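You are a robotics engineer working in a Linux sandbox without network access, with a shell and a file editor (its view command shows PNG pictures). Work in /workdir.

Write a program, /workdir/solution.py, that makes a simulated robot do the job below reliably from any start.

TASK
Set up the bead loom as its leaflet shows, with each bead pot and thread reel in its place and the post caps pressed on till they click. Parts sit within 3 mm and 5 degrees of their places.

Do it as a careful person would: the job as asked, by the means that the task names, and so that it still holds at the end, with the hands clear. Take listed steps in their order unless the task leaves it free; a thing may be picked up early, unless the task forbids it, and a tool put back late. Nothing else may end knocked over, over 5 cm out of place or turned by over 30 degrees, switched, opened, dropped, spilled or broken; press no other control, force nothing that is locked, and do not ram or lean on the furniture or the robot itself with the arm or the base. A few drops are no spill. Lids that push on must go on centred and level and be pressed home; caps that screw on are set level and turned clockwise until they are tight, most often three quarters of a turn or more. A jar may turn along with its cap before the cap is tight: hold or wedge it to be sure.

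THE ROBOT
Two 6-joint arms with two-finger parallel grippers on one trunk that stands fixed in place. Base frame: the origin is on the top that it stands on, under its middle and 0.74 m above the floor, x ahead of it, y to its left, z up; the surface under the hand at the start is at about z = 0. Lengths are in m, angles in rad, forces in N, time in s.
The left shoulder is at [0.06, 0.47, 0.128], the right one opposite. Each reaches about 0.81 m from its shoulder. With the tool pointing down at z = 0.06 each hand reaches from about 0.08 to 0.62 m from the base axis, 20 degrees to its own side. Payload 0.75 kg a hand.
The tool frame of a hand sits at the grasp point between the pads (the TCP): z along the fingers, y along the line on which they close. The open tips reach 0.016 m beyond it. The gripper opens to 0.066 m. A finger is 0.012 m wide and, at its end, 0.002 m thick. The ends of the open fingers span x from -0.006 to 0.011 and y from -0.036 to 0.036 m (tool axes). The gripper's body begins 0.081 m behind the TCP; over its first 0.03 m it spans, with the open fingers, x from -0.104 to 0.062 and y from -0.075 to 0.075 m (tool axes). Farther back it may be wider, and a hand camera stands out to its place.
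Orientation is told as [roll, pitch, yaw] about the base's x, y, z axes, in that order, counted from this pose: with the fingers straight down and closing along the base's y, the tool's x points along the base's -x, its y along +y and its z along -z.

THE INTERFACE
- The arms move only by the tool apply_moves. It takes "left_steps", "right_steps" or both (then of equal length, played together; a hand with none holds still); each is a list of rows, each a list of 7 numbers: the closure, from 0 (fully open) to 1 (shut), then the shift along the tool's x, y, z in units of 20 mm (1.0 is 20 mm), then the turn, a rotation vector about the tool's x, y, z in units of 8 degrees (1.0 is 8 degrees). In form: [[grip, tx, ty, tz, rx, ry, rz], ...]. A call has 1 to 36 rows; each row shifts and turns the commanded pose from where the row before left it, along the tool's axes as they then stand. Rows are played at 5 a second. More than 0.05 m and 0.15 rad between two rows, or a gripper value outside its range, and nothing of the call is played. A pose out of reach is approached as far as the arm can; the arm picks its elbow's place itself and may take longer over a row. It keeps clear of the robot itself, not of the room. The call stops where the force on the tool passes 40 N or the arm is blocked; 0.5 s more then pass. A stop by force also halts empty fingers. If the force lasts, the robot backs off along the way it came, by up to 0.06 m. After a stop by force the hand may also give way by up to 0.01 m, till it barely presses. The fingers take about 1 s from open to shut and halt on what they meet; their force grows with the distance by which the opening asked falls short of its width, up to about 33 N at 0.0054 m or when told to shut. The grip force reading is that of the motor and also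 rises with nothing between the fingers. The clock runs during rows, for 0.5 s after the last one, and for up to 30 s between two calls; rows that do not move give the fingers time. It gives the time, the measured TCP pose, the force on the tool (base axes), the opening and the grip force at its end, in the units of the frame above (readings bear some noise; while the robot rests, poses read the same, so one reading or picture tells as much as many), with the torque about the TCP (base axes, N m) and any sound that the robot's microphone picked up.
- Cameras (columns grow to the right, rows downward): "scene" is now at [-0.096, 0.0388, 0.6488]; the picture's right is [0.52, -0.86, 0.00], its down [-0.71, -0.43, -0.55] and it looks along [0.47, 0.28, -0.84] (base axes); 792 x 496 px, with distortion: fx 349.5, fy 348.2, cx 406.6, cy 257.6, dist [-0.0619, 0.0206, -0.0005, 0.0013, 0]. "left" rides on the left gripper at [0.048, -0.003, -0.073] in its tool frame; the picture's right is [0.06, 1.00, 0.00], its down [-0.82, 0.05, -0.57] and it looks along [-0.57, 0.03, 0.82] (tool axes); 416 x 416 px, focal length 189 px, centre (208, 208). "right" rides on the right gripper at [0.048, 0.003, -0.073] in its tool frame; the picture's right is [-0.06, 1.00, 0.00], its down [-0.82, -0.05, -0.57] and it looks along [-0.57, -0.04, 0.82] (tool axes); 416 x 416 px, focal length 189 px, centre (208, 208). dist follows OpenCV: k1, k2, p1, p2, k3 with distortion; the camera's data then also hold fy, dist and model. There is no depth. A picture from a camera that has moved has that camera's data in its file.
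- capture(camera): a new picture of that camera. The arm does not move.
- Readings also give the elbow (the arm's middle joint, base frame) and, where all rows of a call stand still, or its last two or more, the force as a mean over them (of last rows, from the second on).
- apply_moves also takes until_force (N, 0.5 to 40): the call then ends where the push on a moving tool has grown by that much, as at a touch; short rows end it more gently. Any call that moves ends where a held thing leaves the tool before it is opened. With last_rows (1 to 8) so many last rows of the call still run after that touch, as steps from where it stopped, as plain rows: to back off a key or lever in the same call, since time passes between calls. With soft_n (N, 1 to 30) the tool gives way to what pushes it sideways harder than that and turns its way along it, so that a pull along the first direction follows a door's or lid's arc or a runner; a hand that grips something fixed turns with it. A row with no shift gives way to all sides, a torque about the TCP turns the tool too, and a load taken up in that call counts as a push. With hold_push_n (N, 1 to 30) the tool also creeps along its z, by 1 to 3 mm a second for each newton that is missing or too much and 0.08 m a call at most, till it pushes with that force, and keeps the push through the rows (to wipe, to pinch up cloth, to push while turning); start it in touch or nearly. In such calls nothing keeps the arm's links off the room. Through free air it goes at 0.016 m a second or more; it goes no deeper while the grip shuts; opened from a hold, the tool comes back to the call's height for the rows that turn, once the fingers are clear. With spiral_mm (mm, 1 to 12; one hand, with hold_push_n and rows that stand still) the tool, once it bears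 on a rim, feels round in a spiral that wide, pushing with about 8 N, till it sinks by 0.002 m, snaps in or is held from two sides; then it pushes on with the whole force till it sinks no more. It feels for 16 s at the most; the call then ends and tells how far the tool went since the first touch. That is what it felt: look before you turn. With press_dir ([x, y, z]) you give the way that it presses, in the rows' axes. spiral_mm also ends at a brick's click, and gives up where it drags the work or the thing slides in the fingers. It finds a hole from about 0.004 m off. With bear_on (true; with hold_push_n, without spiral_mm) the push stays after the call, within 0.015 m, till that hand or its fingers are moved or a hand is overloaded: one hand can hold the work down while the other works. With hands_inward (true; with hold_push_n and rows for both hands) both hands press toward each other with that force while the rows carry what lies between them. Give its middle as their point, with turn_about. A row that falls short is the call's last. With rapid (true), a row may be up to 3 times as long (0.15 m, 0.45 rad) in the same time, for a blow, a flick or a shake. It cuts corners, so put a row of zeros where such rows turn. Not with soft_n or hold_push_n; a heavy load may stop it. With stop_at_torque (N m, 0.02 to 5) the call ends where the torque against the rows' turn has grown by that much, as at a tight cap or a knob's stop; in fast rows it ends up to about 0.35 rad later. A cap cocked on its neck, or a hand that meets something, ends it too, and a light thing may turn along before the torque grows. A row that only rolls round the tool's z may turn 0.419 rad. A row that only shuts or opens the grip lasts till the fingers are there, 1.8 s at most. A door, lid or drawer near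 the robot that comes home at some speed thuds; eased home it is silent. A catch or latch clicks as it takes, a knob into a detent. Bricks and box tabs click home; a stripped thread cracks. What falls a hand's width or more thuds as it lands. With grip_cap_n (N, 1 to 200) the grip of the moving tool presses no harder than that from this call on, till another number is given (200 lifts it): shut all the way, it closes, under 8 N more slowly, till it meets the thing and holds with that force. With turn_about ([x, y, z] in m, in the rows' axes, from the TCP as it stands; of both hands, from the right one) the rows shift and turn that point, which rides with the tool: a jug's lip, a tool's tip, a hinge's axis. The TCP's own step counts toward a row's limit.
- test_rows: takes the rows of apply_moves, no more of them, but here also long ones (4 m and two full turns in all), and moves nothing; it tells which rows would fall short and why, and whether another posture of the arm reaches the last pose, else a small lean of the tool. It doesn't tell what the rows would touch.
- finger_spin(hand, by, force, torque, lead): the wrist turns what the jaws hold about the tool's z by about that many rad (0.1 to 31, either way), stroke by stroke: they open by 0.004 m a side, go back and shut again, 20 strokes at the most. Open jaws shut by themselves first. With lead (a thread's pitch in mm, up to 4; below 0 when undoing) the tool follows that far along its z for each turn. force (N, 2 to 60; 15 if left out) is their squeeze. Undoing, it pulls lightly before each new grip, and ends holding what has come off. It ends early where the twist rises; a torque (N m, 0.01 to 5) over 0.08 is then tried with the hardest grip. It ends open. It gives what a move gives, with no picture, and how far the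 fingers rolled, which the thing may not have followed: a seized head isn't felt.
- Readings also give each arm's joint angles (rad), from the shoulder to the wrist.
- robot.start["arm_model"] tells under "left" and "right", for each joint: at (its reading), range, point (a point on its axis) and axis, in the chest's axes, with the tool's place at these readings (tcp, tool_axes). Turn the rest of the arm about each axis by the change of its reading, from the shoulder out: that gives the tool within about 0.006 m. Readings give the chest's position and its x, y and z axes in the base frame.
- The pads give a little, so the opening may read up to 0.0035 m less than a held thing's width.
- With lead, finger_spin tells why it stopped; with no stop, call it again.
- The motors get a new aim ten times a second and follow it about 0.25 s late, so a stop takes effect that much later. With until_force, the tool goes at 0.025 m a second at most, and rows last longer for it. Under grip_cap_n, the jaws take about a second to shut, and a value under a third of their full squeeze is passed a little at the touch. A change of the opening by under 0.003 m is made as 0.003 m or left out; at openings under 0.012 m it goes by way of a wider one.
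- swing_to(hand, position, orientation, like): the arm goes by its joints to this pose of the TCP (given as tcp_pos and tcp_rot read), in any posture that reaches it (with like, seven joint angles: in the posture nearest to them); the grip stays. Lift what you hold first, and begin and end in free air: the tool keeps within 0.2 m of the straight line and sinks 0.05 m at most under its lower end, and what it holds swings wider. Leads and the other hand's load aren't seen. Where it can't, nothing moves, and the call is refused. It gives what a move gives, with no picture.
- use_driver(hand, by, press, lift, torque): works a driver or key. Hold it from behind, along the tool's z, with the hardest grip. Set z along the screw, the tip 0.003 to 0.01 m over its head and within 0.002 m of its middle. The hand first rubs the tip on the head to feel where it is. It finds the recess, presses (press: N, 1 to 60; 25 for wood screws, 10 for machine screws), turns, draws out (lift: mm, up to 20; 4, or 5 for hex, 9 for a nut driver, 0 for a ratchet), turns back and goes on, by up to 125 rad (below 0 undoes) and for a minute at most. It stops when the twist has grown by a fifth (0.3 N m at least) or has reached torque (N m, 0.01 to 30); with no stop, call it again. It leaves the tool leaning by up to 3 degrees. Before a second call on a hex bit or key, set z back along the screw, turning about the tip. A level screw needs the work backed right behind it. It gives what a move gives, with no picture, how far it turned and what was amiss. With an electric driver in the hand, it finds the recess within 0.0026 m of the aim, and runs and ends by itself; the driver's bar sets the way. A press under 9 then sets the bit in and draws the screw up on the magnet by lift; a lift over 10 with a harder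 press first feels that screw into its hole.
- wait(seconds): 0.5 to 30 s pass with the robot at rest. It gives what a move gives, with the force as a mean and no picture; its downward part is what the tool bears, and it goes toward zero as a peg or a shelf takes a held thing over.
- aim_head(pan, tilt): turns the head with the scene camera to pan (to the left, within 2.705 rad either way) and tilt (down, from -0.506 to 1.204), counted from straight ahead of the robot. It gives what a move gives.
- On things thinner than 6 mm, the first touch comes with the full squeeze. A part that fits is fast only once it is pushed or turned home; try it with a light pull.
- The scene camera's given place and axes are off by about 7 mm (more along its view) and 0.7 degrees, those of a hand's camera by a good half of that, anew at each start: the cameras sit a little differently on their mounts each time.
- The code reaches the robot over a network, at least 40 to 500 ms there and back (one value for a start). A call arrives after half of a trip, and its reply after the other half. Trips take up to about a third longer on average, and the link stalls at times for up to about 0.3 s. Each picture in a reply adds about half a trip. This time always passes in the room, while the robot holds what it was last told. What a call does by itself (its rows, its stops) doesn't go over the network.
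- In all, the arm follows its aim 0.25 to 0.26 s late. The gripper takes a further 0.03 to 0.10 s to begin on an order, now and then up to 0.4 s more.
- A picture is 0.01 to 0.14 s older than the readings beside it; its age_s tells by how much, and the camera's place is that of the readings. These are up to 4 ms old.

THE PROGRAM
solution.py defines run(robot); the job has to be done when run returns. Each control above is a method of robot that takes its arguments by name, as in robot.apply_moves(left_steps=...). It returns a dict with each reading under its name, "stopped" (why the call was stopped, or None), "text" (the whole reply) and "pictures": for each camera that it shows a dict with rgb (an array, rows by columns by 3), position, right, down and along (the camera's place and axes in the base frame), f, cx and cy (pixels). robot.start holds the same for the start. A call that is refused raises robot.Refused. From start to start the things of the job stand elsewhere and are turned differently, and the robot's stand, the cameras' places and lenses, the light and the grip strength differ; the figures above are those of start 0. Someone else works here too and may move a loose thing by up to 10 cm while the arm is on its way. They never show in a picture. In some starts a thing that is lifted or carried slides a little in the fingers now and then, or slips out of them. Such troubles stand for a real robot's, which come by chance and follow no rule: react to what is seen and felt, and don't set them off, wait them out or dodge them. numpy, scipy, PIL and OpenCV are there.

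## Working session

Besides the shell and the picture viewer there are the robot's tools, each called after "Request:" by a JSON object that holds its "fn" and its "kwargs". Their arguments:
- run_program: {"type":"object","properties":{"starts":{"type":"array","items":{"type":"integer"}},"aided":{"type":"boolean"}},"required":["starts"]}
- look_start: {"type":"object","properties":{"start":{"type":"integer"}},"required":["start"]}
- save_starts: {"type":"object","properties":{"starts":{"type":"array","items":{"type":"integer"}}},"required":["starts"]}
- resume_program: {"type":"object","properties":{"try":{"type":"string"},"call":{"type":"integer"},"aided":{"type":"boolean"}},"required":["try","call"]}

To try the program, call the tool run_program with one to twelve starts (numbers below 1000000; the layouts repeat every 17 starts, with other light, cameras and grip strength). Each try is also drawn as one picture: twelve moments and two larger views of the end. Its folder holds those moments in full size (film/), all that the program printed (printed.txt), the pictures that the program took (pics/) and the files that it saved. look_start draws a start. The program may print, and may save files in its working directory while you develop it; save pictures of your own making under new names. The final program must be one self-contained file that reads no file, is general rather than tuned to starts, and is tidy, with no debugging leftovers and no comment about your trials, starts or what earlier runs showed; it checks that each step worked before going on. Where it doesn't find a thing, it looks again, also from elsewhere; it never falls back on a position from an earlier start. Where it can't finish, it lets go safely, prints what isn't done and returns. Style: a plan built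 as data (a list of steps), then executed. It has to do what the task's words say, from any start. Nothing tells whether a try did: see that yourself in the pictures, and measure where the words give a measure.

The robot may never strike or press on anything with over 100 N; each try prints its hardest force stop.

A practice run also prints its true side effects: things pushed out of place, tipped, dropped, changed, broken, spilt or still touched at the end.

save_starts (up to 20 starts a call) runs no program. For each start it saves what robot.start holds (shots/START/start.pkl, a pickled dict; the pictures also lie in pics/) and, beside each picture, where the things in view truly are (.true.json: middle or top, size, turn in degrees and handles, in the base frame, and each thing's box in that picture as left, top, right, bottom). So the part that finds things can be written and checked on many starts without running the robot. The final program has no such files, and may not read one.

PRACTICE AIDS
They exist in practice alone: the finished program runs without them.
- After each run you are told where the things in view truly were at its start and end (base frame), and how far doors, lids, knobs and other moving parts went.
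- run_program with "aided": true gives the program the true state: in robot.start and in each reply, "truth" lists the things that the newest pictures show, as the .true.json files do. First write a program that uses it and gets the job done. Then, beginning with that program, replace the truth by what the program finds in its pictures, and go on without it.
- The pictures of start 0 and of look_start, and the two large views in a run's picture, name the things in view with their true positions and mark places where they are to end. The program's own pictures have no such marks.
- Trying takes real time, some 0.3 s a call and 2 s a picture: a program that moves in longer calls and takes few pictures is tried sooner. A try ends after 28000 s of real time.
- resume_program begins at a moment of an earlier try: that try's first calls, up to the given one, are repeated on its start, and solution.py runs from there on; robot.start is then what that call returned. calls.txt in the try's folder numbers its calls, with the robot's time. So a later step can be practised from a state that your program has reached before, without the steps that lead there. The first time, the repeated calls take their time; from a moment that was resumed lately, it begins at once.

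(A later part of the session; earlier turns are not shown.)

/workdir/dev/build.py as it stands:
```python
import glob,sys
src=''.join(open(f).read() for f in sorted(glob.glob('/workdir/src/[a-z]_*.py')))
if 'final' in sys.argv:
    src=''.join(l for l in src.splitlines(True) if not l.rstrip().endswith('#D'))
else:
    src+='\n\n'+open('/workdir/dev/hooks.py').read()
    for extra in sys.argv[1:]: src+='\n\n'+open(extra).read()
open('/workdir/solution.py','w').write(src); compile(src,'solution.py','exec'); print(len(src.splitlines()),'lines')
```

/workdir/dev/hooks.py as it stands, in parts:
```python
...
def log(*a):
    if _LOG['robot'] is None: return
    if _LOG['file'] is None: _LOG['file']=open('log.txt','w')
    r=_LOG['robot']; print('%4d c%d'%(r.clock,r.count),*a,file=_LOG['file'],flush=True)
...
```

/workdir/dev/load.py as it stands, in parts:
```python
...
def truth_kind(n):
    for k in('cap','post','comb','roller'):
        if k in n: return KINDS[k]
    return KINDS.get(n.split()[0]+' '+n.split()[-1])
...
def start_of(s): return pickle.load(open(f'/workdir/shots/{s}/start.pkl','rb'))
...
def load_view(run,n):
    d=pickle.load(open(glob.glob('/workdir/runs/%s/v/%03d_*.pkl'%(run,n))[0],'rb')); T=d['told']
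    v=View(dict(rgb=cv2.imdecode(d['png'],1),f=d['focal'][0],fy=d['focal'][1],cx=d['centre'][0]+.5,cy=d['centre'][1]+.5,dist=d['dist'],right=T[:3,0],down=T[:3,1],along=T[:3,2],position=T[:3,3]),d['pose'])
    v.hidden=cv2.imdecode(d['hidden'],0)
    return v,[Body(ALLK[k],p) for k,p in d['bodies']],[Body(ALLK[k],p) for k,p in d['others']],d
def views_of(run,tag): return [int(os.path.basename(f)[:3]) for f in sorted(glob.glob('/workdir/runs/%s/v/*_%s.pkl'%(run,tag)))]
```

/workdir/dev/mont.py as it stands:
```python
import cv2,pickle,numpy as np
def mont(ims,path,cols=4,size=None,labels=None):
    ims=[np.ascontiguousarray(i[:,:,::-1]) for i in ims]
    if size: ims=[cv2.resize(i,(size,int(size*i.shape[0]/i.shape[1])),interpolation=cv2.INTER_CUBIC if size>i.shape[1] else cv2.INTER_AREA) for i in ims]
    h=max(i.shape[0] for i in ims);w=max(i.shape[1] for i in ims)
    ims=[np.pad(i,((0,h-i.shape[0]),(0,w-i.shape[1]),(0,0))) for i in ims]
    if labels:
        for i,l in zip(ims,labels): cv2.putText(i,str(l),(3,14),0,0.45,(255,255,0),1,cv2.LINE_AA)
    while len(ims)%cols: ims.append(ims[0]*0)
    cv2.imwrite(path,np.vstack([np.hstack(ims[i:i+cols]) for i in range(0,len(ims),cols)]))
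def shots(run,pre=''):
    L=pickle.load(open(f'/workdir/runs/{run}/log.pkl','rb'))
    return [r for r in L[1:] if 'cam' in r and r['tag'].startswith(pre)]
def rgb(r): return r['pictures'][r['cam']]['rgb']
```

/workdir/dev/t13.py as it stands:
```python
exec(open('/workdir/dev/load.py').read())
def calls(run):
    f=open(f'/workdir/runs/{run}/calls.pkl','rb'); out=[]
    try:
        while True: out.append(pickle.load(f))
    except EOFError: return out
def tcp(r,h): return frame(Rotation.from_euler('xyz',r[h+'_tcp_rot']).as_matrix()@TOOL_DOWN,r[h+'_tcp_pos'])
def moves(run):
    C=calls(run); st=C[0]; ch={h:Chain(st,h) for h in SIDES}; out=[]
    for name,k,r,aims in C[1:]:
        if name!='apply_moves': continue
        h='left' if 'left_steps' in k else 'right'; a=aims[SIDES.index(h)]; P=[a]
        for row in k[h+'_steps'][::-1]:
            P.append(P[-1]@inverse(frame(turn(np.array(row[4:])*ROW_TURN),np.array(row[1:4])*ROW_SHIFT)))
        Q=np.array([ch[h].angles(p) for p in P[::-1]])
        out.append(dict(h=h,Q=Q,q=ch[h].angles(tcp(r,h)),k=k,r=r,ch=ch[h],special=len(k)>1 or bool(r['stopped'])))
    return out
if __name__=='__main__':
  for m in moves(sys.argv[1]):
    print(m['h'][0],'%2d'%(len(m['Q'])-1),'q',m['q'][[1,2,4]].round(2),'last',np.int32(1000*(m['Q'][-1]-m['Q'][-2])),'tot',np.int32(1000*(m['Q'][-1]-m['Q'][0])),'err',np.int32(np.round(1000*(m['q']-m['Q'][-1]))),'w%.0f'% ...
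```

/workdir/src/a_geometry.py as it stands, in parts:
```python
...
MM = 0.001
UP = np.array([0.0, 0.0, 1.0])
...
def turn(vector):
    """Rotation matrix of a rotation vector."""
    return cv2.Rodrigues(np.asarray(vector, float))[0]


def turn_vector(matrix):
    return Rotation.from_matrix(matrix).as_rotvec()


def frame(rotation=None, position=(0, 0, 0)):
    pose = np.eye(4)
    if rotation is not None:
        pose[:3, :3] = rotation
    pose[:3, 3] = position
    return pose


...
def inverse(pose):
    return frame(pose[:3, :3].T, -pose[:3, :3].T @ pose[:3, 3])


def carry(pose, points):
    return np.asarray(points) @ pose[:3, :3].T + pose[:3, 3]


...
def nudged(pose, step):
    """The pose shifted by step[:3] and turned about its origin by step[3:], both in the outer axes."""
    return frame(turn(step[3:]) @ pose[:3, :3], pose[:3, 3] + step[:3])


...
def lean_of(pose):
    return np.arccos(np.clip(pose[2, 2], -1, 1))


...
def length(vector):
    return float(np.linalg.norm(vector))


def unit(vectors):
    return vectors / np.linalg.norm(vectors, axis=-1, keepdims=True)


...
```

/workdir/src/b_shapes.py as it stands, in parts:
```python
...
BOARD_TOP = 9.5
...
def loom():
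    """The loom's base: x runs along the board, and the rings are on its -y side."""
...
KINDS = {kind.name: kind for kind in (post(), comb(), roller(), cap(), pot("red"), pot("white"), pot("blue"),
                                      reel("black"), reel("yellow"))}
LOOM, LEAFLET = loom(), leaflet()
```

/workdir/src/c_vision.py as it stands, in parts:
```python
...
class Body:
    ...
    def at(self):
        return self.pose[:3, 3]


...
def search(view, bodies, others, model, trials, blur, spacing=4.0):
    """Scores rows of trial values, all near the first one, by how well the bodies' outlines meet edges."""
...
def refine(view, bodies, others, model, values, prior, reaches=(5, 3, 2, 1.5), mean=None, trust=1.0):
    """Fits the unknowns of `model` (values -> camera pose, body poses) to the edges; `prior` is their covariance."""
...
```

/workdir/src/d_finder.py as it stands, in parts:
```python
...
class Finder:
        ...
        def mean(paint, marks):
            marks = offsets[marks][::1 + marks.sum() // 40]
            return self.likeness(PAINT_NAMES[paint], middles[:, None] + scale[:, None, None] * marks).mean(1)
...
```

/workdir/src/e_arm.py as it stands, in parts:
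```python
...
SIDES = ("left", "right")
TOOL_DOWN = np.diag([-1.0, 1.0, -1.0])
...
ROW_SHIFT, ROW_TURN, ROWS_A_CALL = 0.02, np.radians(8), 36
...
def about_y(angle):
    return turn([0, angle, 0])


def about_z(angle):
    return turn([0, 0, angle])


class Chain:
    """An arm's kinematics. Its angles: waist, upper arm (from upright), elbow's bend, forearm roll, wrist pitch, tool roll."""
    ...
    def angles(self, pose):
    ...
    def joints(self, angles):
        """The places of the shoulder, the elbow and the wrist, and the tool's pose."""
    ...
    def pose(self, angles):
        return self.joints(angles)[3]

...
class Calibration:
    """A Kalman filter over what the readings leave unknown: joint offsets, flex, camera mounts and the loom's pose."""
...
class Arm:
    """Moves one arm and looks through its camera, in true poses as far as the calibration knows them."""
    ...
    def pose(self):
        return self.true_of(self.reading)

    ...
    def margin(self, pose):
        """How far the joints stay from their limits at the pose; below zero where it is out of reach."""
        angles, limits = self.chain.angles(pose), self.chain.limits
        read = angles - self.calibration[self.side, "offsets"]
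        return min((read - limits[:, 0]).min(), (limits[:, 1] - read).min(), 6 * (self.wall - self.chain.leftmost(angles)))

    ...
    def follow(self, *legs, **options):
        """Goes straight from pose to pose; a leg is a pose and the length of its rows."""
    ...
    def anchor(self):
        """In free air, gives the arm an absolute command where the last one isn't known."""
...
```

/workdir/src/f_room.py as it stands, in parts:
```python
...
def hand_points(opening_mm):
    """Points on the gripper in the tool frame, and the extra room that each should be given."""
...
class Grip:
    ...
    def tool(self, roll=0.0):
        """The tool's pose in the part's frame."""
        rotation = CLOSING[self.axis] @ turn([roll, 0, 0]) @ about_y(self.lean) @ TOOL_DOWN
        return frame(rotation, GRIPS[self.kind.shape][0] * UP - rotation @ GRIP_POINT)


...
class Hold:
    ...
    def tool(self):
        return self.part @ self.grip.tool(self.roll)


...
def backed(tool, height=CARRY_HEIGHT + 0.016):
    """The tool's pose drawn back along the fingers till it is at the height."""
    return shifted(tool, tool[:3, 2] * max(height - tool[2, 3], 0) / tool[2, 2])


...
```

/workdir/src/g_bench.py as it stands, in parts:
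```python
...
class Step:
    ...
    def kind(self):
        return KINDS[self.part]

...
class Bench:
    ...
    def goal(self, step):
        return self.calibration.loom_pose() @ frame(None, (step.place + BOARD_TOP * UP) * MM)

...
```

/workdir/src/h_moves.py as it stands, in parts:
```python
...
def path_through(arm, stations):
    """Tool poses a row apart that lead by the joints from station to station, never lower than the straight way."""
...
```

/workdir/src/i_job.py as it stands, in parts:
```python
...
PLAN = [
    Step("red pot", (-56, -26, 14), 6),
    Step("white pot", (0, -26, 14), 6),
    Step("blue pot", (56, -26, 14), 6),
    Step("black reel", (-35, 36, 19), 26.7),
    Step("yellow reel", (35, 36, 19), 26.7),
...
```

View /workdir/tmp/a.png

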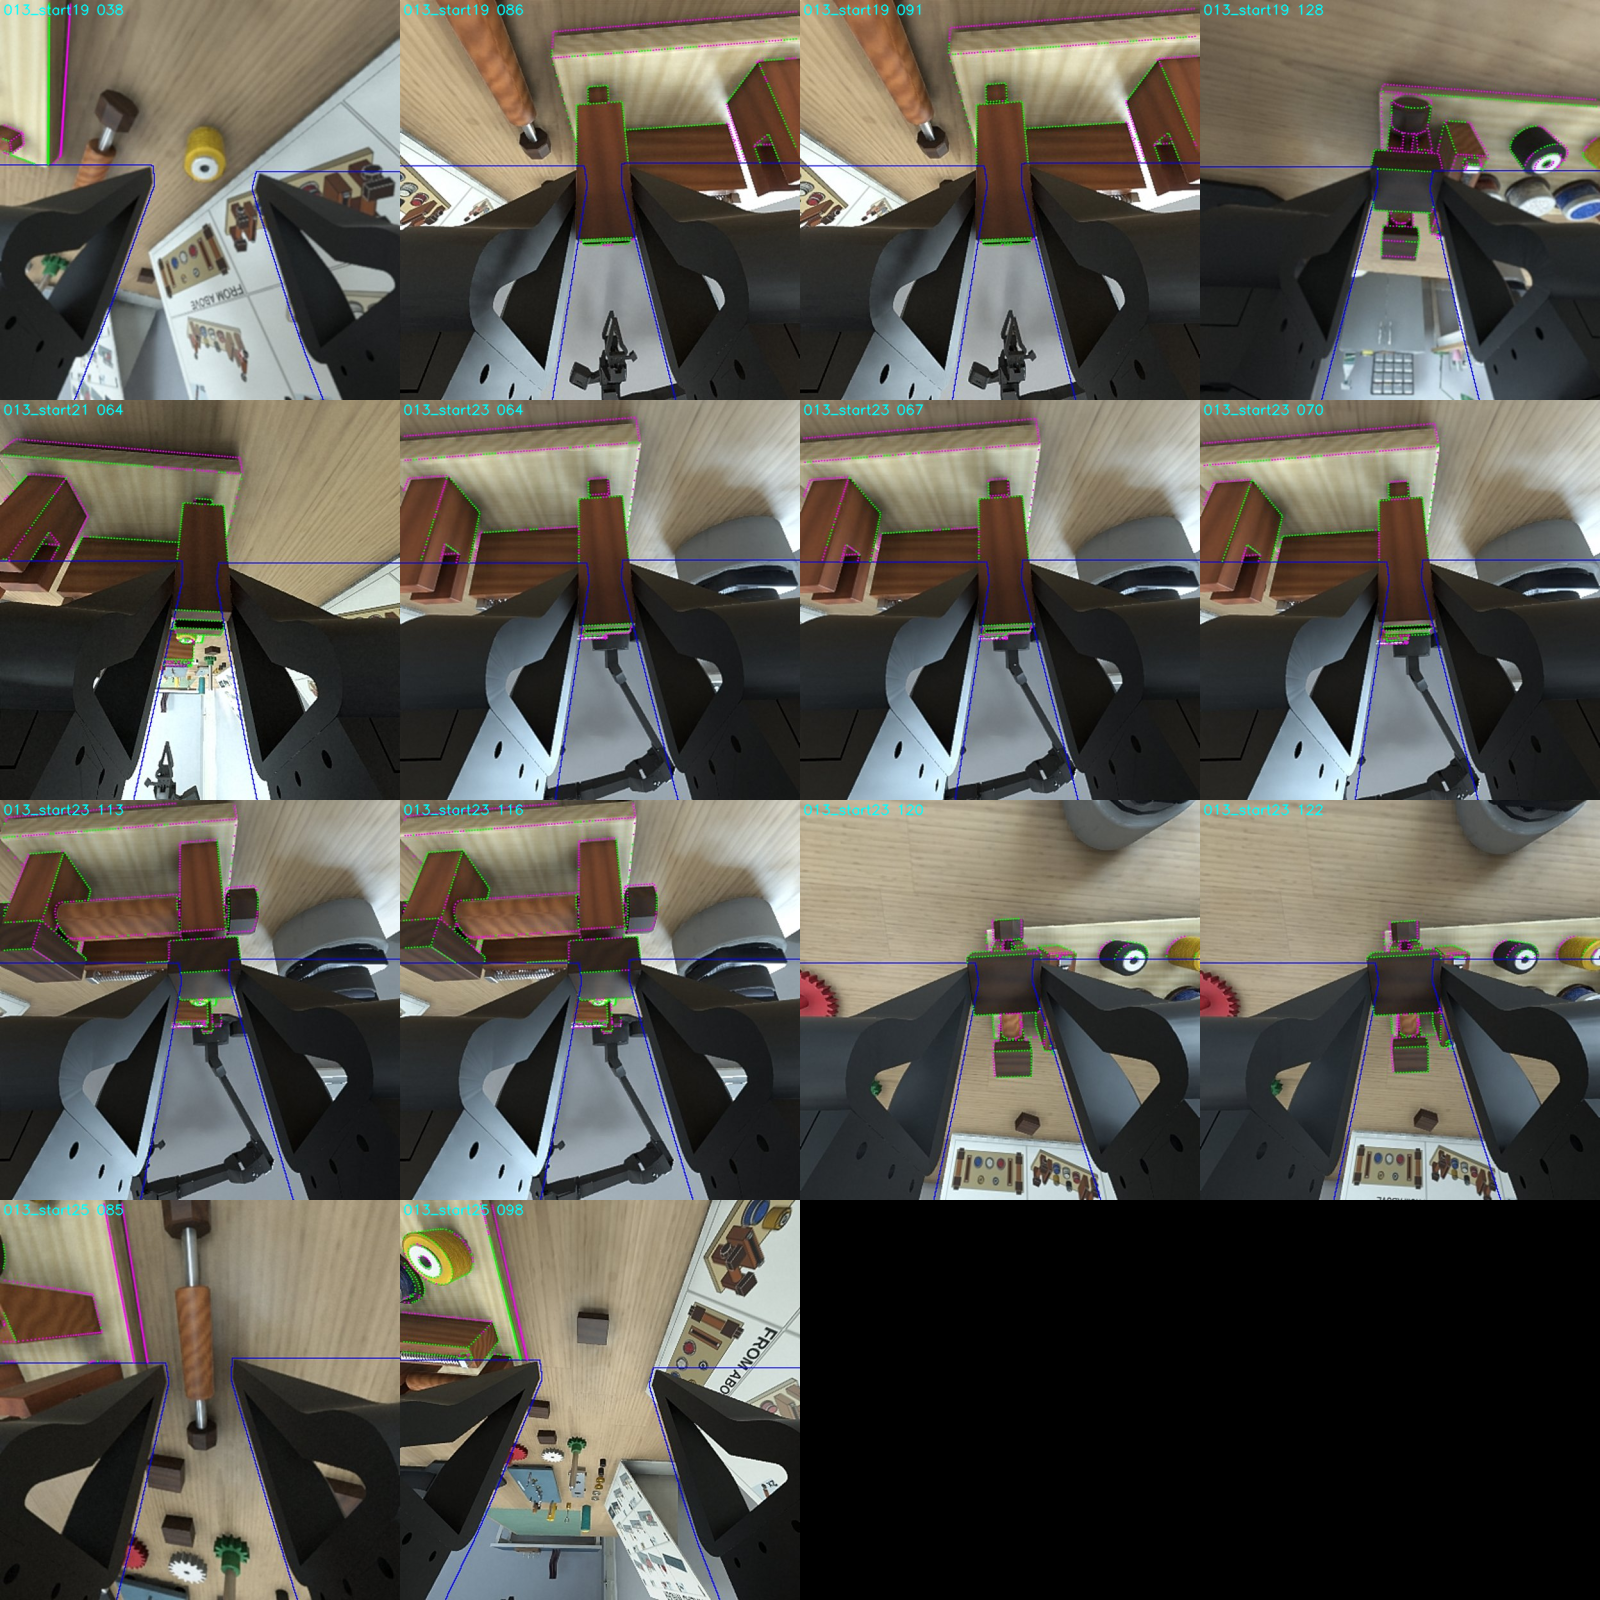

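```bash
cd /workdir; cat > dev/t18.py <<'E'
exec(open('/workdir/dev/load.py').read())
def tr(d,kind,at):
    T=[t for t in d['truth'] if truth_kind(t['name']) is kind]
    T=[t for t in T if length(np.array(t['centre'])-at)<0.012]
    return T[0] if T else None
def entries(pat):
  for run in sorted(os.path.basename(p) for p in glob.glob('/workdir/runs/'+pat)):
    L=open(f'/workdir/runs/{run}/log.txt').read().split('\n'); last=None; prev=None
    for i,l in enumerate(L):
        w=l.split()
        if len(w)>2 and w[2].endswith('_loom'): prev=last; last=int(w[2][:3])
        if 'at entry' in l:
            chk=next((int(x.split()[2][:3]) for x in L[i:i+14] if '_check' in x),None)
            yield run,prev,last,chk,any('spiral' in x for x in L[i:i+3])
def true_goal(run,d,kind,goal,chk):
    if kind.shape=='cap':
        t=tr(d,KINDS['post'],goal[:3,3]-[0,0,.032]); return t and np.array(t['centre'])+[0,0,.032]
    if chk is None: return None
    d2=load_view(run,chk)[3]; t=tr(d2,kind,goal[:3,3])
    l1,l2=([t for t in x['truth'] if 'loom' in t['name']] for x in (d,d2))
    if not(t and l1 and l2) or l1[0]['centre']!=l2[0]['centre']: return None
    return np.array(t['centre'])
def goal_of(load,loom):
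    return min((loom.pose@frame(None,(s.place+BOARD_TOP*UP)*MM) for s in PLAN if s.kind is load.kind),key=lambda g:length(g[:2,3]-load.at[:2]))
def axes(tool):
    y=unit(tool[:3,1]*[1,1,0]); return np.array([np.cross(y,-UP),y,UP])
if __name__=='__main__':
  R={}
  for run,prev,n,chk,sp in entries(sys.argv[1]):
    v,B,O,d=load_view(run,n); load,loom=B[:2]; goal=goal_of(load,loom); t=tr(d,load.kind,load.at); g=true_goal(run,d,load.kind,goal,chk)
    if t is None or g is None: continue
    e=axes(d['tool'])@((load.at-t['centre'])-(goal[:3,3]-g))*1000
    R.setdefault(load.kind.shape,[]).append((e,run[-2:],n,sp))
  for k,L in R.items():
    E=np.array([x[0] for x in L]); print(k,len(E),'mean',E.mean(0),'sd',E.std(0),'spirals',sum(x[3] for x in L))
    print('    ',' '.join('%s:%d%s%s'%(x[1],x[2],np.round(x[0],1),'S'*x[3]) for x in L if k=='cap' or np.abs(x[0][:2]).max()>1.8))
E
python3 dev/t18.py '013*'
```

```text
pot 12 mean [-0.07  0.02 -0.18] sd [1.06 0.59 1.43] spirals 0
     23:26[ 2.3 -0.4  1.6]
reel 12 mean [-0.54 -0.13 -0.58] sd [1.04 0.43 0.78] spirals 0
     19:45[-3.  -0.2 -2.1]
comb 10 mean [-0.16 -0.3  -0.49] sd [0.51 0.45 0.79] spirals 0
     
post 18 mean [-1.05 -0.06 -1.2 ] sd [0.66 0.68 0.9 ] spirals 0
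     19:63[-2.3  0.3 -2.2]
roller 8 mean [0.28 0.59 1.34] sd [0.52 0.62 0.89] spirals 0
     23:93[-0.3  1.8  1.1]
cap 8 mean [-0.95  0.24 -1.92] sd [1.16 0.27 0.89] spirals 0
     19:118[ 0.2  0.1 -3.2] 19:141[-0.6  0.5 -1.2] 20:94[-2.4 -0.  -2.3] 20:102[ 1.3  0.8 -0.7] 23:105[-2.   0.2 -2.2] 23:127[-1.4  0.3 -0.6] 25:103[-1.8  0.2 -2.5] 25:113[-1.  -0.1 -2.7]
```

```bash
cd /workdir; python3 - <<'E'
import glob,re,numpy as np
E=[];F=[]
for f in sorted(glob.glob('runs/013*/log.txt')):
    L=open(f).read().split('\n')
    for i,l in enumerate(L):
        if 'at entry' in l:
            g=lambda x:np.array([float(a) for a in re.search(r'\[([^|]*)\|',x).group(1).split()])
            E.append(g(l))
            if np.hypot(*g(l)[:2])>1.5: print(f[9:16],' / '.join(re.sub(r' \|[^\]]*','',x.split('creep')[1]) for x in L[i-7:i] if 'creep' in x))
E=np.array(E); r=np.hypot(E[:,0],E[:,1]); print(len(E),E[:,:2].std(0),np.percentile(r,[50,75,90,95,100]))
E
grep -B12 -A6 "have not closed" runs/013_start21/log.txt | cut -c1-170; grep -B8 -A2 "not go home" runs/013_start19/log.txt runs/013_start25/log.txt | cut -c18-170;  grep -E "==|!!" runs/013_start22/log.txt | tail -14 | cut -c1-250
```

```text
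start19  [2.5 -1.4 -1.0] bias [0.0 0.0 0.0] /  [1.2 -0.6 0.4] bias [-2.0 1.2 0.8] /  [-0.6 -0.8 -0.4] bias [-2.9 1.6 0.5] /  [-1.6 0.5 0.6] bias [-2.5 2.2 0.8]
start21  [-0.4 3.4 -3.8] bias [0.0 0.0 0.0] /  [0.8 1.5 -0.9] bias [0.3 -2.4 3.1] /  [0.9 0.9 0.6] bias [-0.3 -3.6 3.8] /  [-0.4 -1.4 0.7] bias [-1.1 -4.3 3.3]
start23  [-1.6 -2.5 -0.7] bias [0.0 0.0 0.0] /  [-0.1 -1.2 -0.3] bias [1.3 2.0 0.5] /  [-0.5 -1.2 0.5] bias [1.4 3.0 0.8] /  [0.2 1.4 2.6] bias [1.7 4.0 0.4]
start23  [1.1 -1.3 -0.2] bias [0.0 0.0 0.0] /  [0.3 -0.1 0.3] bias [-0.9 1.1 0.1] /  [-0.4 -0.1 0.1] bias [-1.1 1.2 -0.1] /  [-1.4 -0.2 -0.8] bias [-0.8 1.3 -0.2]
89 [0.62239078 0.55376049] [0.70710678 1.02956301 1.3007681  1.45764955 1.80277564]
 473 c279 entered [1.2 -1.1 8.5 | -0.6 0.0 0.2] [0.7, -3.6, 3.5]
 474 c280 home [1.1 -1.4 0.9 | -0.4 -0.0 -0.0] [1.3, -2.7, 4.4] []
 477 c282 let go post [0.222, -0.05, 0.051] yaw 93 z [0.019, 0.083]
 477 c283 076_loom seen True loom err [0.2 2.0 0.0] 0.0
 477 c283 077_check support 1.00 off [1.0 -0.3 -0.3 | 0.2 0.3 -0.0] post err [2.0 1.5 -0.3] 0.0
 477 c283 == post at 145, 46 mm final left from [148.9 293.1 32.0] axis y lean -36 roll 0.22 cost 7.5 2.5 0.0 cpu 52
 483 c285 078_spot merit 0.64 support 0.96 moved [-2.8 -0.1 -1.1 | 0.0 0.0 1.8] post err [-3.0 1.0 -1.1] 1.3
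 485 c288 079_spot merit 0.68 support 0.96 moved [0.2 -0.4 0.0 | 0.0 0.0 -0.6] post err [-2.8 0.5 -1.0] 0.8
 489 c289   creep [9.0 -7.6 9.3 | -2.2 -1.8 1.6] bias [0.0 0.0 0.0 | 0.0 0.0 0.0]
 490 c290   creep [-1.7 2.9 -2.9 | 0.5 0.3 -0.5] bias [-2.4 2.4 -3.2 | 0.5 0.5 -0.5]
 491 c291   creep [0.3 0.9 -0.9 | 0.3 -0.1 -0.1] bias [-1.1 0.1 -0.9 | 0.1 0.3 -0.1]
 493 c292 gripped width 0.0 off [-0.8 0.7 -1.3 | 0.1 0.1 -0.2]
 493 c292 SETBACK the fingers have not closed on the post as they should
 503 c297 080_survey missing ['post', 'roller'] leaflets 2 merits cap:0.91 cap:0.89 cap:0.89 roller:0.89 cpu 54
 503 c297     loom err [0.4 1.9 0.0] 0.0; cap err [-34.5 128.4 0.0] 82.0; cap err [1.5 2.5 0.0] -2.0; cap err [-56.5 -41.1 0.0] -23.4
 507 c299 081_survey missing ['post', 'roller'] leaflets 2 merits cap:0.91 cap:0.89 cap:0.89 roller:0.89 cpu 56
 507 c299     loom err [0.5 2.0 0.0] 0.0; cap err [-34.5 128.4 0.0] 82.0; cap err [1.5 2.5 0.0] -2.0; cap err [-56.5 -41.1 0.0] -23.4
 511 c301 082_survey missing ['post', 'roller'] leaflets 2 merits cap:0.91 cap:0.89 cap:0.89 roller:0.89 cpu 58
 511 c301     loom err [0.5 2.0 0.0] 0.0; cap err [-34.5 128.4 0.0] 82.0; cap err [1.5 2.5 0.0] -2.0; cap err [-56.5 -41.1 0.0] -23.4
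log.txt- 484 c272   creep [2.0 0.0 -0.3 | 0.1 -0.0 0.1] bias [-2.1 -2.3 -0.8 | -0.3 -0.0 -0.3]
log.txt- 484 c273 held first 0.86 best 0.86 change [-0.0 0.1 -0.0 | 0.0 0.1 0.0]
log.txt- 484 c273 075_loom seen True post err [1.9 3.3 -3.8] 0.2; loom err [2.7 1.7 0.0] 0.1
log.txt- 486 c274   creep [-0.4 0.8 -2.2 | 0.2 -0.0 0.0] bias [-3.7 -2.3 -0.5 | -0.4 0.0 -0.4]
log.txt- 487 c275   creep [-0.6 0.9 -0.5 | 0.4 -0.0 0.0] bias [-3.4 -3.0 1.2 | -0.5 0.0 -0.4]
log.txt- 487 c275 at entry [-0.6 1.0 13.2 | 0.4 -0.0 0.0]
log.txt- 488 c276 entered [0.5 -2.3 9.0 | -0.3 -0.2 0.0] [2.2, -5.7, 9.6]
log.txt- 490 c277 home [1.3 -5.5 7.0 | -1.5 -0.4 0.0] [4.1, -10.8, 14.8] []
log.txt: 490 c277 SETBACK the post does not go home
log.txt- 500 c281 076_survey missing ['cap'] leaflets 2 merits cap:0.89 cap:0.89 roller:0.88 post:0.76 cpu 46
log.txt- 500 c281     loom err [2.2 1.3 0.0] 0.2; roller err [2.2 0.2 -0.5] -0.0; cap err [2.1 0.9 0.0] -0.3; cap err [-65.8 39.3 0.0] -19.9

log.txt- 578 c342   creep [0.1 0.0 0.2 | -0.4 0.1 0.3] bias [-0.9 1.0 1.7 | 0.5 0.2 -0.1]
log.txt- 578 c343 held first 0.64 best 0.64 change [-0.1 -0.1 -0.2 | -0.0 0.1 -0.1]
log.txt- 578 c343 090_loom seen True roller err [5.7 1.0 2.8] 1.0; loom err [4.5 2.2 0.0] -0.3
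log.txt- 579 c344   creep [-1.1 -0.0 -0.6 | -0.1 0.3 0.2] bias [-0.9 1.0 1.5 | 0.8 0.1 -0.3]
log.txt- 580 c345   creep [-0.7 -0.2 -1.0 | 0.3 0.2 -0.0] bias [-0.0 1.0 2.0 | 0.9 -0.1 -0.5]
log.txt- 580 c345 at entry [-0.8 -0.2 27.2 | 0.3 0.2 -0.0]
log.txt- 582 c346 entered [1.2 -0.6 21.1 | 0.1 -0.2 -0.2] [-0.2, 0.6, 1.4]
log.txt- 584 c347 home [1.5 -0.2 3.9 | 0.6 -0.4 -0.2] [1.9, 0.3, 6.9] []
log.txt: 584 c347 SETBACK the roller does not go home
log.txt- 593 c350 091_survey missing [] leaflets 2 merits cap:0.85 cap:0.80 cap:0.80 cap:0.78 cpu 53
log.txt- 593 c350     loom err [4.5 2.2 0.0] -0.2; cap err [-146.5 13.6 0.0] -83.1; cap err [4.6 1.6 0.0] -1.2; cap err [3.7 2.7 0.0] 0.7
 322 c183 !! apply_moves  {'left hand out of reach, approached as far as the arm can': "row 9 (row 9: the arm would meet the robot's body; short by 0.004 m and 0.0 rad)"}
 328 c187 == comb at 102, 0 mm final left from [183.5 413.4 30.0] axis x lean -12 roll -0.44 cost 9.0 1.1 0.0 cpu 37
 342 c193 !! apply_moves  {'left hand out of reach, approached as far as the arm can': "row 8 (row 8: the arm would meet the robot's body; short by 0.003 m and 0.0 rad)"}
 349 c197 == comb at 102, 0 mm final left from [183.6 413.3 30.0] axis x lean 0 roll 0.44 cost 9.4 0.7 0.0 cpu 42
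 363 c203 !! apply_moves  {'left hand out of reach, approached as far as the arm can': "row 9 (row 9: the arm would meet the robot's body; short by 0.003 m and 0.0 rad)"}
 369 c207 == comb at 102, 0 mm RELAY to [415.0 475.0 30.0] left from [183.6 413.5 30.0] axis x lean 24 roll 0.44 cost 7.2 0.4 3.2 cpu 52
 388 c213 !! apply_moves  {'left hand out of reach, approached as far as the arm can': "row 9 (row 9: the arm would meet the robot's body; short by 0.003 m and 0.0 rad)"}
 394 c217 == comb at 102, 0 mm RELAY to [290.0 -150.0 30.0] left from [183.6 413.4 30.0] axis x lean -36 roll -0.22 cost 6.9 1.4 2.7 cpu 63
 410 c218 !! apply_moves  {'the left forearm leant on something, up to 24 N': ''}
 411 c220 !! apply_moves  {'the left forearm leant on something, up to 22 N': ''}
 411 c220 == comb at 102, 0 mm RELAY to [290.0 -150.0 30.0] left from [182.3 413.8 29.4] axis x lean -36 roll -0.44 cost 7.7 1.4 2.7 cpu 68
 417 c221 !! apply_moves stopped in row 2 (left hand): the arm was blocked (forearm on something outside); the commanded pose is now th {'the left forearm leant on something, up to 44 N': ''}
 418 c222 !! apply_moves  {'the left forearm leant on something, up to 8 N': ''}
 419 c223 !! swing_to  {'the left forearm leant on something, up to 8 N': ''}
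```

```bash
cd /workdir
cat > dev/t19.py <<'E'
exec(open('/workdir/dev/t18.py').read().split("if __name__")[0])
R={}
for run in sorted(os.path.basename(p) for p in glob.glob('/workdir/runs/'+sys.argv[1])):
  for tag in('loom','spot'):
    for n in views_of(run,tag):
        v,B,O,d=load_view(run,n); b=B[0]
        if b.kind is LOOM: continue
        t=tr(d,b.kind,b.at)
        if t is None: continue
        cam,pose=v.pose,b.pose; dist=length(b.at-cam[:3,3])
        if dist>0.16: continue
        f=refine(v,[b],B[1:]+O,lambda x:(cam,[nudged(pose,x)]),np.zeros(6),[.004]*3+[.02]*3,(3,2,1.5,1.5),trust=0.3)
        ray=b.at-cam[:3,3]; ez=b.at[2]-t['centre'][2]-(0.0 if b.kind.shape!='roller' or tag=='loom' else -0.0003)
        R.setdefault((b.kind.shape,tag),[]).append((ez*1000,ez/ray[2]*100,(pose[2,3]-t['centre'][2])*1000,f.support[0],np.sqrt(f.spread[2,2])*1000))
for k in sorted(R):
    E=np.array(R[k]); print(k,len(E),'z err %.2f sd %.2f; too far %% %.2f; as run %.2f sd %.2f; support %.2f; claimed sd %.2f'%(np.median(E[:,0]),E[:,0].std(),np.median(E[:,1]),np.median(E[:,2]),E[:,2].std(),E[:,3].mean(),E[:,4].mean()))
E
python3 dev/t19.py '013*'
cat > dev/t20.py <<'E'
exec(open('/workdir/dev/t13.py').read().split("if __name__")[0])
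for run in sys.argv[1:]:
    C=calls(run); ch={h:Chain(C[0],h) for h in SIDES}
    for i,(name,k,r,aims) in enumerate(C[1:]):
        odd=[a for a in r if 'out of reach' in a or 'leant' in a]
        if odd:
            h='left' if 'left' in odd[0] else 'right'; P=tcp(r,h); q=ch[h].angles(P); s,e,w,_=ch[h].joints(q)
            pts=carry(P,hand_points(round(r[h+'_width']*1000))[0]); loc=(pts-s)@about_z(q[0]); rad=np.hypot(loc[:,0],loc[:,1]); j=np.where(pts[:,2]<0.2,rad,9).argmin()
            print(i+1,odd[0][5:22],'q',q,'tcp',P[:3,3],'wrist',w,'nearest',(loc[j]*1000).round(),'tool',(hand_points(round(r[h+'_width']*1000))[0][j]*1000).round())
print(ch['left'].upper,ch['left'].fore,ch['left'].hand)
E
python3 dev/t20.py 013_start22
```

```text
('cap', 'loom') 22 z err -1.63 sd 0.79; too far % 1.78; as run -1.78 sd 0.81; support 0.80; claimed sd 0.81
('cap', 'spot') 13 z err -1.17 sd 0.92; too far % 0.92; as run -1.01 sd 0.82; support 0.94; claimed sd 1.13
('comb', 'loom') 22 z err -0.61 sd 0.71; too far % 0.68; as run -0.60 sd 0.79; support 0.71; claimed sd 0.31
('comb', 'spot') 15 z err -0.36 sd 1.28; too far % 0.28; as run -0.22 sd 1.33; support 0.79; claimed sd 0.78
('post', 'loom') 52 z err -1.03 sd 1.09; too far % 1.51; as run -1.04 sd 1.08; support 0.91; claimed sd 0.46
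('post', 'spot') 20 z err -1.90 sd 0.98; too far % 1.32; as run -1.64 sd 0.85; support 0.96; claimed sd 1.26
('pot', 'loom') 42 z err 0.46 sd 1.44; too far % -0.68; as run -0.14 sd 1.56; support 0.67; claimed sd 0.61
('pot', 'spot') 21 z err 0.15 sd 0.95; too far % -0.13; as run 0.19 sd 0.82; support 0.83; claimed sd 0.83
('reel', 'loom') 24 z err -0.49 sd 0.61; too far % 0.78; as run -0.41 sd 0.75; support 0.87; claimed sd 0.54
('reel', 'spot') 12 z err -0.03 sd 1.52; too far % 0.02; as run 0.05 sd 1.39; support 0.91; claimed sd 1.18
('roller', 'loom') 18 z err -0.13 sd 1.05; too far % 0.17; as run -0.01 sd 1.06; support 0.63; claimed sd 0.37
('roller', 'spot') 8 z err -0.05 sd 0.98; too far % 0.06; as run -0.22 sd 1.00; support 0.83; claimed sd 0.60
173 hand out of reach q [-0.19 -0.02  2.22 -0.13  1.39  1.76] tcp [0.21 0.42 0.08] wrist [0.29 0.43 0.26] nearest [111.  -7.  29.] tool [  0. -72. -55.]
183 hand out of reach q [-0.37 -0.02  2.22 -0.01  1.35 -1.57] tcp [0.2  0.41 0.07] wrist [0.28 0.38 0.26] nearest [112.  -2.  24.] tool [  0.  72. -55.]
193 hand out of reach q [-0.19 -0.01  2.24 -0.14  1.35  1.77] tcp [0.2  0.42 0.07] wrist [0.29 0.43 0.25] nearest [110.  -8.  21.] tool [  0. -72. -55.]
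203 hand out of reach q [-0.37 -0.02  2.23 -0.01  1.34 -1.57] tcp [0.2  0.41 0.07] wrist [0.28 0.39 0.25] nearest [111.  -1.  22.] tool [  0.  72. -55.]
213 hand out of reach q [ 0.05  0.04  2.23 -0.23  1.4  -1.15] tcp [0.21 0.43 0.07] wrist [0.3  0.48 0.24] nearest [105. -33.  27.] tool [ 29.  70. -55.]
218 eft forearm leant q [ 0.39 -0.05  2.06 -0.3   1.66  2.35] tcp [0.23 0.48 0.14] wrist [0.3  0.57 0.31] nearest [126. -19.  69.] tool [-22. -60. -41.]
220 eft forearm leant q [ 0.39 -0.05  2.06 -0.3   1.66  2.35] tcp [0.23 0.48 0.14] wrist [0.3  0.57 0.3 ] nearest [126. -20.  69.] tool [-22. -60. -41.]
221 eft forearm leant q [ 0.39 -0.03  2.05 -0.3   1.67  2.33] tcp [0.23 0.48 0.14] wrist [0.3  0.57 0.3 ] nearest [127. -21.  69.] tool [-22. -60. -41.]
222 eft forearm leant q [ 0.39 -0.03  2.05 -0.3   1.66  2.33] tcp [0.23 0.48 0.14] wrist [0.3  0.57 0.3 ] nearest [127. -21.  69.] tool [-22. -60. -41.]
223 eft forearm leant q [ 0.39 -0.03  2.05 -0.3   1.66  2.33] tcp [0.23 0.48 0.14] wrist [0.3  0.57 0.3 ] nearest [127. -20.  68.] tool [-22. -60. -41.]
0.30588486396028164 0.29998593300353266 0.199712743709559
```

```bash
cd /workdir; cat > dev/x_probe.py <<'E'


def run(robot):
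    import pickle
    rng=np.random.default_rng(1); cal=Calibration(); arm=Arm(robot,'left',cal); arm.wall=9; out=[]
    arm.anchor(); arm.follow((frame(TOOL_DOWN,(0.3,0.3,0.25)),0.04)); home=arm.aim
    def row(a,b,g):
        r=inverse(a)@b; return [g,*map(float,r[:3,3]/ROW_SHIFT),*map(float,turn_vector(r[:3,:3])/ROW_TURN)]
    while len(out)<900:
        if len(out)%3: 
            r,b=rng.uniform(0.10,0.2),rng.uniform(-1.9,0.3); p=[0.06+r*np.cos(b),0.47+r*np.sin(b),rng.uniform(0.01,0.1)]
        else: p=[rng.uniform(0.0,0.15),rng.uniform(-0.05,0.15),rng.uniform(0.01,0.15)]
        a=rng.uniform(0,6.28); P=frame(turn(rng.uniform(0,0.8)*np.array([np.cos(a),np.sin(a),0]))@about_z(rng.uniform(-3.14,3.14))@TOOL_DOWN,p)
        B=backed(P,0.2)
        if min(arm.margin(P),arm.margin(B))<0.02: continue
        g=float(rng.choice([0,0.5])); path=[home]+path_through(arm,[home,B])[1::2][-30:]+[B,P]
        try: t=robot.test_rows(left_steps=[row(x,y,g) for x,y in zip(path,path[1:])])
        except robot.Refused as e: continue
        out.append((P,g,len(path)-1,t['text']))
    pickle.dump(out,open('probe.pkl','wb'))
E
python3 dev/build.py dev/x_probe.py
```

```text
1859 lines
```

Request:
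{"fn": "run_program", "kwargs": {"starts": [3]}}

```text
start 3: the program ran to its end; ended at 137 s after 902 calls; force stops 0; side effects: none; picture: runs/014_start3/film.png
truly, at the start (base frame, m): loom base middle [0.263, 0.211, 0.024], turned -92.0 degrees; slotted post middle [0.282, 0.492, 0.032], turned 41.0 degrees; slotted post middle [0.37, 0.466, 0.032], turned 2.0 degrees; slotted post middle [0.493, 0.5, 0.032], turned 103.0 degrees; slotted post middle [0.113, 0.201, 0.032], turned 131.0 degrees; warp roller middle [0.387, 0.269, 0.012], turned -3.0 degrees; warp comb middle [0.105, 0.297, 0.03], turned 159.0 degrees; warp roller middle [0.374, 0.077, 0.012], turned -6.0 degrees; warp comb middle [0.441, 0.32, 0.03], turned 11.0 degrees; red bead pot middle [0.211, -0.041, 0.014], turned 34.0 degrees; white bead pot middle [0.375, -0.062, 0.014], turned -3.0 degrees; blue bead pot middle [0.432, -0.076, 0.014], turned 87.0 degrees; black thread reel middle [0.43, 0.131, 0.019], turned -133.0 degrees; yellow thread reel middle [0.374, 0.395, 0.019], turned -70.0 degrees; post cap middle [0.44, 0.06, 0.008], turned 15.0 degrees; post cap middle [0.13, -0.055, 0.008], turned -84.0 degrees
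truly, at the end (base frame, m): loom base middle [0.263, 0.211, 0.024], turned -92.0 degrees; slotted post middle [0.282, 0.492, 0.032], turned 41.0 degrees; slotted post middle [0.37, 0.466, 0.032], turned 2.0 degrees; slotted post middle [0.493, 0.5, 0.032], turned 103.0 degrees; slotted post middle [0.113, 0.201, 0.032], turned 131.0 degrees; warp roller middle [0.387, 0.269, 0.012], turned -3.0 degrees; warp comb middle [0.105, 0.297, 0.03], turned 159.0 degrees; warp roller middle [0.374, 0.077, 0.012], turned -6.0 degrees; warp comb middle [0.441, 0.32, 0.03], turned 11.0 degrees; red bead pot middle [0.211, -0.041, 0.014], turned 34.0 degrees; white bead pot middle [0.375, -0.062, 0.014], turned -3.0 degrees; blue bead pot middle [0.432, -0.076, 0.014], turned 87.0 degrees; black thread reel middle [0.43, 0.131, 0.019], turned -133.0 degrees; yellow thread reel middle [0.374, 0.395, 0.019], turned -70.0 degrees; post cap middle [0.44, 0.06, 0.008], turned 15.0 degrees; post cap middle [0.13, -0.055, 0.008], turned -84.0 degrees
```

```bash
cd /workdir; cat > dev/t21.py <<'E'
exec(open('/workdir/dev/load.py').read())
import re,collections
D=pickle.load(open('/workdir/runs/014_start3/probe.pkl','rb')); ch=Chain(start_of(3),'left')
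print(collections.Counter(re.sub(r'[\d.]+','#',t)[:140] for P,g,n,t in D).most_common(5))
rows=[]
for i,(P,g,n,t) in enumerate(D):
    m=re.search(r'row[s]? (\d+)',t); bad='body' in t
    if bad and int(m.group(1))<n: continue
    rows.append((i%3>0,bad,P,g))
print(len(rows),sum(r[1] for r in rows),sum(r[1] for r in rows if not r[0]))
for g0 in (0,0.5):
  for op in (66,33):
    pts,ex=hand_points(op); best=[]
    S=[r for r in rows if r[0] and r[3]==g0]; W=[carry(r[2],pts) for r in S]; y=np.array([r[1] for r in S])
    for top in np.arange(0.14,0.26,0.01):
        d=np.array([np.where(w[:,2]<top,np.hypot(w[:,0]-.06,w[:,1]-.47),1).min() for w in W])
        for R in np.arange(0.08,0.13,0.002): best.append((int(((d<R)!=y).sum()),round(top,3),round(R,3),int(((d>=R)&y).sum())))
    print(g0,op,len(S),y.sum(),[tuple(map(float,b)) for b in sorted(best)[:3]])
import matplotlib; matplotlib.use('Agg'); import matplotlib.pyplot as plt
fig,ax=plt.subplots(1,3,figsize=(15,6))
for r in rows:
    w=carry(r[2],hand_points(66 if r[3]==0 else 33)[0]); 
    if r[0]:
        rad=np.hypot(w[:,0]-.06,w[:,1]-.47); k=np.argsort(rad)[:25]
        if not r[1]: ax[0].plot(rad[k],w[k,2],'g.',ms=2)
        j=np.where(w[:,2]<0.22,rad,1).argmin(); ax[1].plot(rad[j],w[j,2],'r.' if r[1] else 'g.')
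    else:
        l=w@about_y(-0.2); rad=np.hypot(l[:,0],l[:,1]); j=rad.argmin(); ax[2].plot(rad[j],l[j,2],'r.' if r[1] else 'g.')
for a in ax: a.grid()
plt.tight_layout(); plt.savefig('/workdir/tmp/a.png',dpi=70)
E
python3 dev/t21.py
```

```text
[('every row is in reach', 600), ("left hand would fall short: row # (row #: the arm would meet the robot's body; short by # m and # rad; no clear posture reaches the last pos", 299), ("left hand would fall short: row # (row #: the arm would meet the robot's body; short by # m and # rad; another posture of the arm reaches th", 1)]
900 300 1
0 66 277 134 [(45.0, 0.14, 0.086, 20.0), (45.0, 0.14, 0.088, 17.0), (45.0, 0.14, 0.09, 14.0)]
0 33 277 134 [(49.0, 0.14, 0.1, 6.0), (51.0, 0.14, 0.098, 10.0), (52.0, 0.14, 0.102, 6.0)]
0.5 66 323 165 [(55.0, 0.14, 0.094, 9.0), (56.0, 0.14, 0.088, 17.0), (56.0, 0.14, 0.09, 15.0)]
0.5 33 323 165 [(60.0, 0.14, 0.09, 25.0), (60.0, 0.14, 0.096, 16.0), (61.0, 0.14, 0.094, 18.0)]Traceback (most recent call last):
  File "/workdir/dev/t21.py", line 19, in <module>
    import matplotlib; matplotlib.use('Agg'); import matplotlib.pyplot as plt
    ^^^^^^^^^^^^^^^^^
ModuleNotFoundError: No module named 'matplotlib'
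```

```bash
cd /workdir; cat > dev/t21.py <<'E'
exec(open('/workdir/dev/load.py').read())
import re
D=pickle.load(open('/workdir/runs/014_start3/probe.pkl','rb')); ch=Chain(start_of(3),'left')
S=[(P,g,'body' in t) for i,(P,g,n,t) in enumerate(D) if i%3]; y=np.array([s[2] for s in S])
for useg in (0,1):
  W=np.array([carry(P,hand_points(66 if g==0 or not useg else 33)[0]) for P,g,b in S]); pts=hand_points(66)[0]
  rad=np.hypot(W[...,0]-.06,W[...,1]-.47); z=W[...,2]
  grp=np.where(pts[:,2]>-0.05,0,np.where(pts[:,2]>-0.06,1,np.where(pts[:,2]<-0.1,4,np.where(np.abs(pts[:,2]+.081)>1e-5,2,np.where(pts[:,0]<-0.04,5,np.where(pts[:,0]>0.035,6,3))))))
  def dist(R,top): return np.hypot(np.maximum(rad-R,0),np.maximum(z-top,0))+np.minimum(np.maximum(rad-R,z-top),0)
  def score(p):
    d=np.minimum.reduce([dist(p[0],p[1]),dist(p[2],p[3]),dist(p[4],p[5])])-np.r_[0,p[6:]][grp]
    return d.min(1)-0.02
  def loss(p): 
    s=score(p)*np.where(y,1,-1); return np.logaddexp(0,s/0.002).clip(0,3+0.0*s).sum()+0.02*np.abs(p[6:]).sum()*1000*0.2
  p=np.r_[0.09,0.02,0.07,0.08,0.06,0.15,np.zeros(6)]; best=loss(p); rng=np.random.default_rng(0)
  for it in range(1500):
    q=p+rng.normal(size=12)*0.01*(rng.random(12)<0.2)*rng.choice([1,.3]); l=loss(q)
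    if l<best: p,best=q,l
  s=score(p); print(useg,(p*1000).round(),'errors',((s<0)!=y).sum(),'missed',np.sort(s[y&(s>0)]*1000).round()[::-1],'over',np.sort(s[~y&(s<0)]*1000).round())
print([ (P[:3,3],lean_of(P@frame(TOOL_DOWN))) for i,(P,g,n,t) in enumerate(D) if i%3==0 and 'body' in t])
E
python3 dev/t21.py
```

```text
0 [101.  19.  96.  68.  21. 127. -11. -28.  -8.   2. -10. -12.] errors 27 missed [5. 5. 4. 4. 3. 2. 1. 0. 0. 0.] over [-17.  -9.  -8.  -8.  -7.  -5.  -4.  -3.  -2.  -2.  -2.  -1.  -1.  -1.  -0.  -0.  -0.]
1 [102.  26.  98.  65.  55. 139. -11. -18.   6. -33. -49. -26.] errors 39 missed [28. 10.  9.  8.  7.  6.  5.  5.  5.  4.  3.  3.  2.  2.  2.  1.  1.  0.  0.  0.] over [-18. -12. -11.  -7.  -7.  -7.  -6.  -5.  -4.  -3.  -2.  -2.  -2.  -2.  -1.  -1.  -0.  -0.  -0.]
[(array([0.09, 0.01, 0.03]), np.float64(0.7826849110374181))]
```

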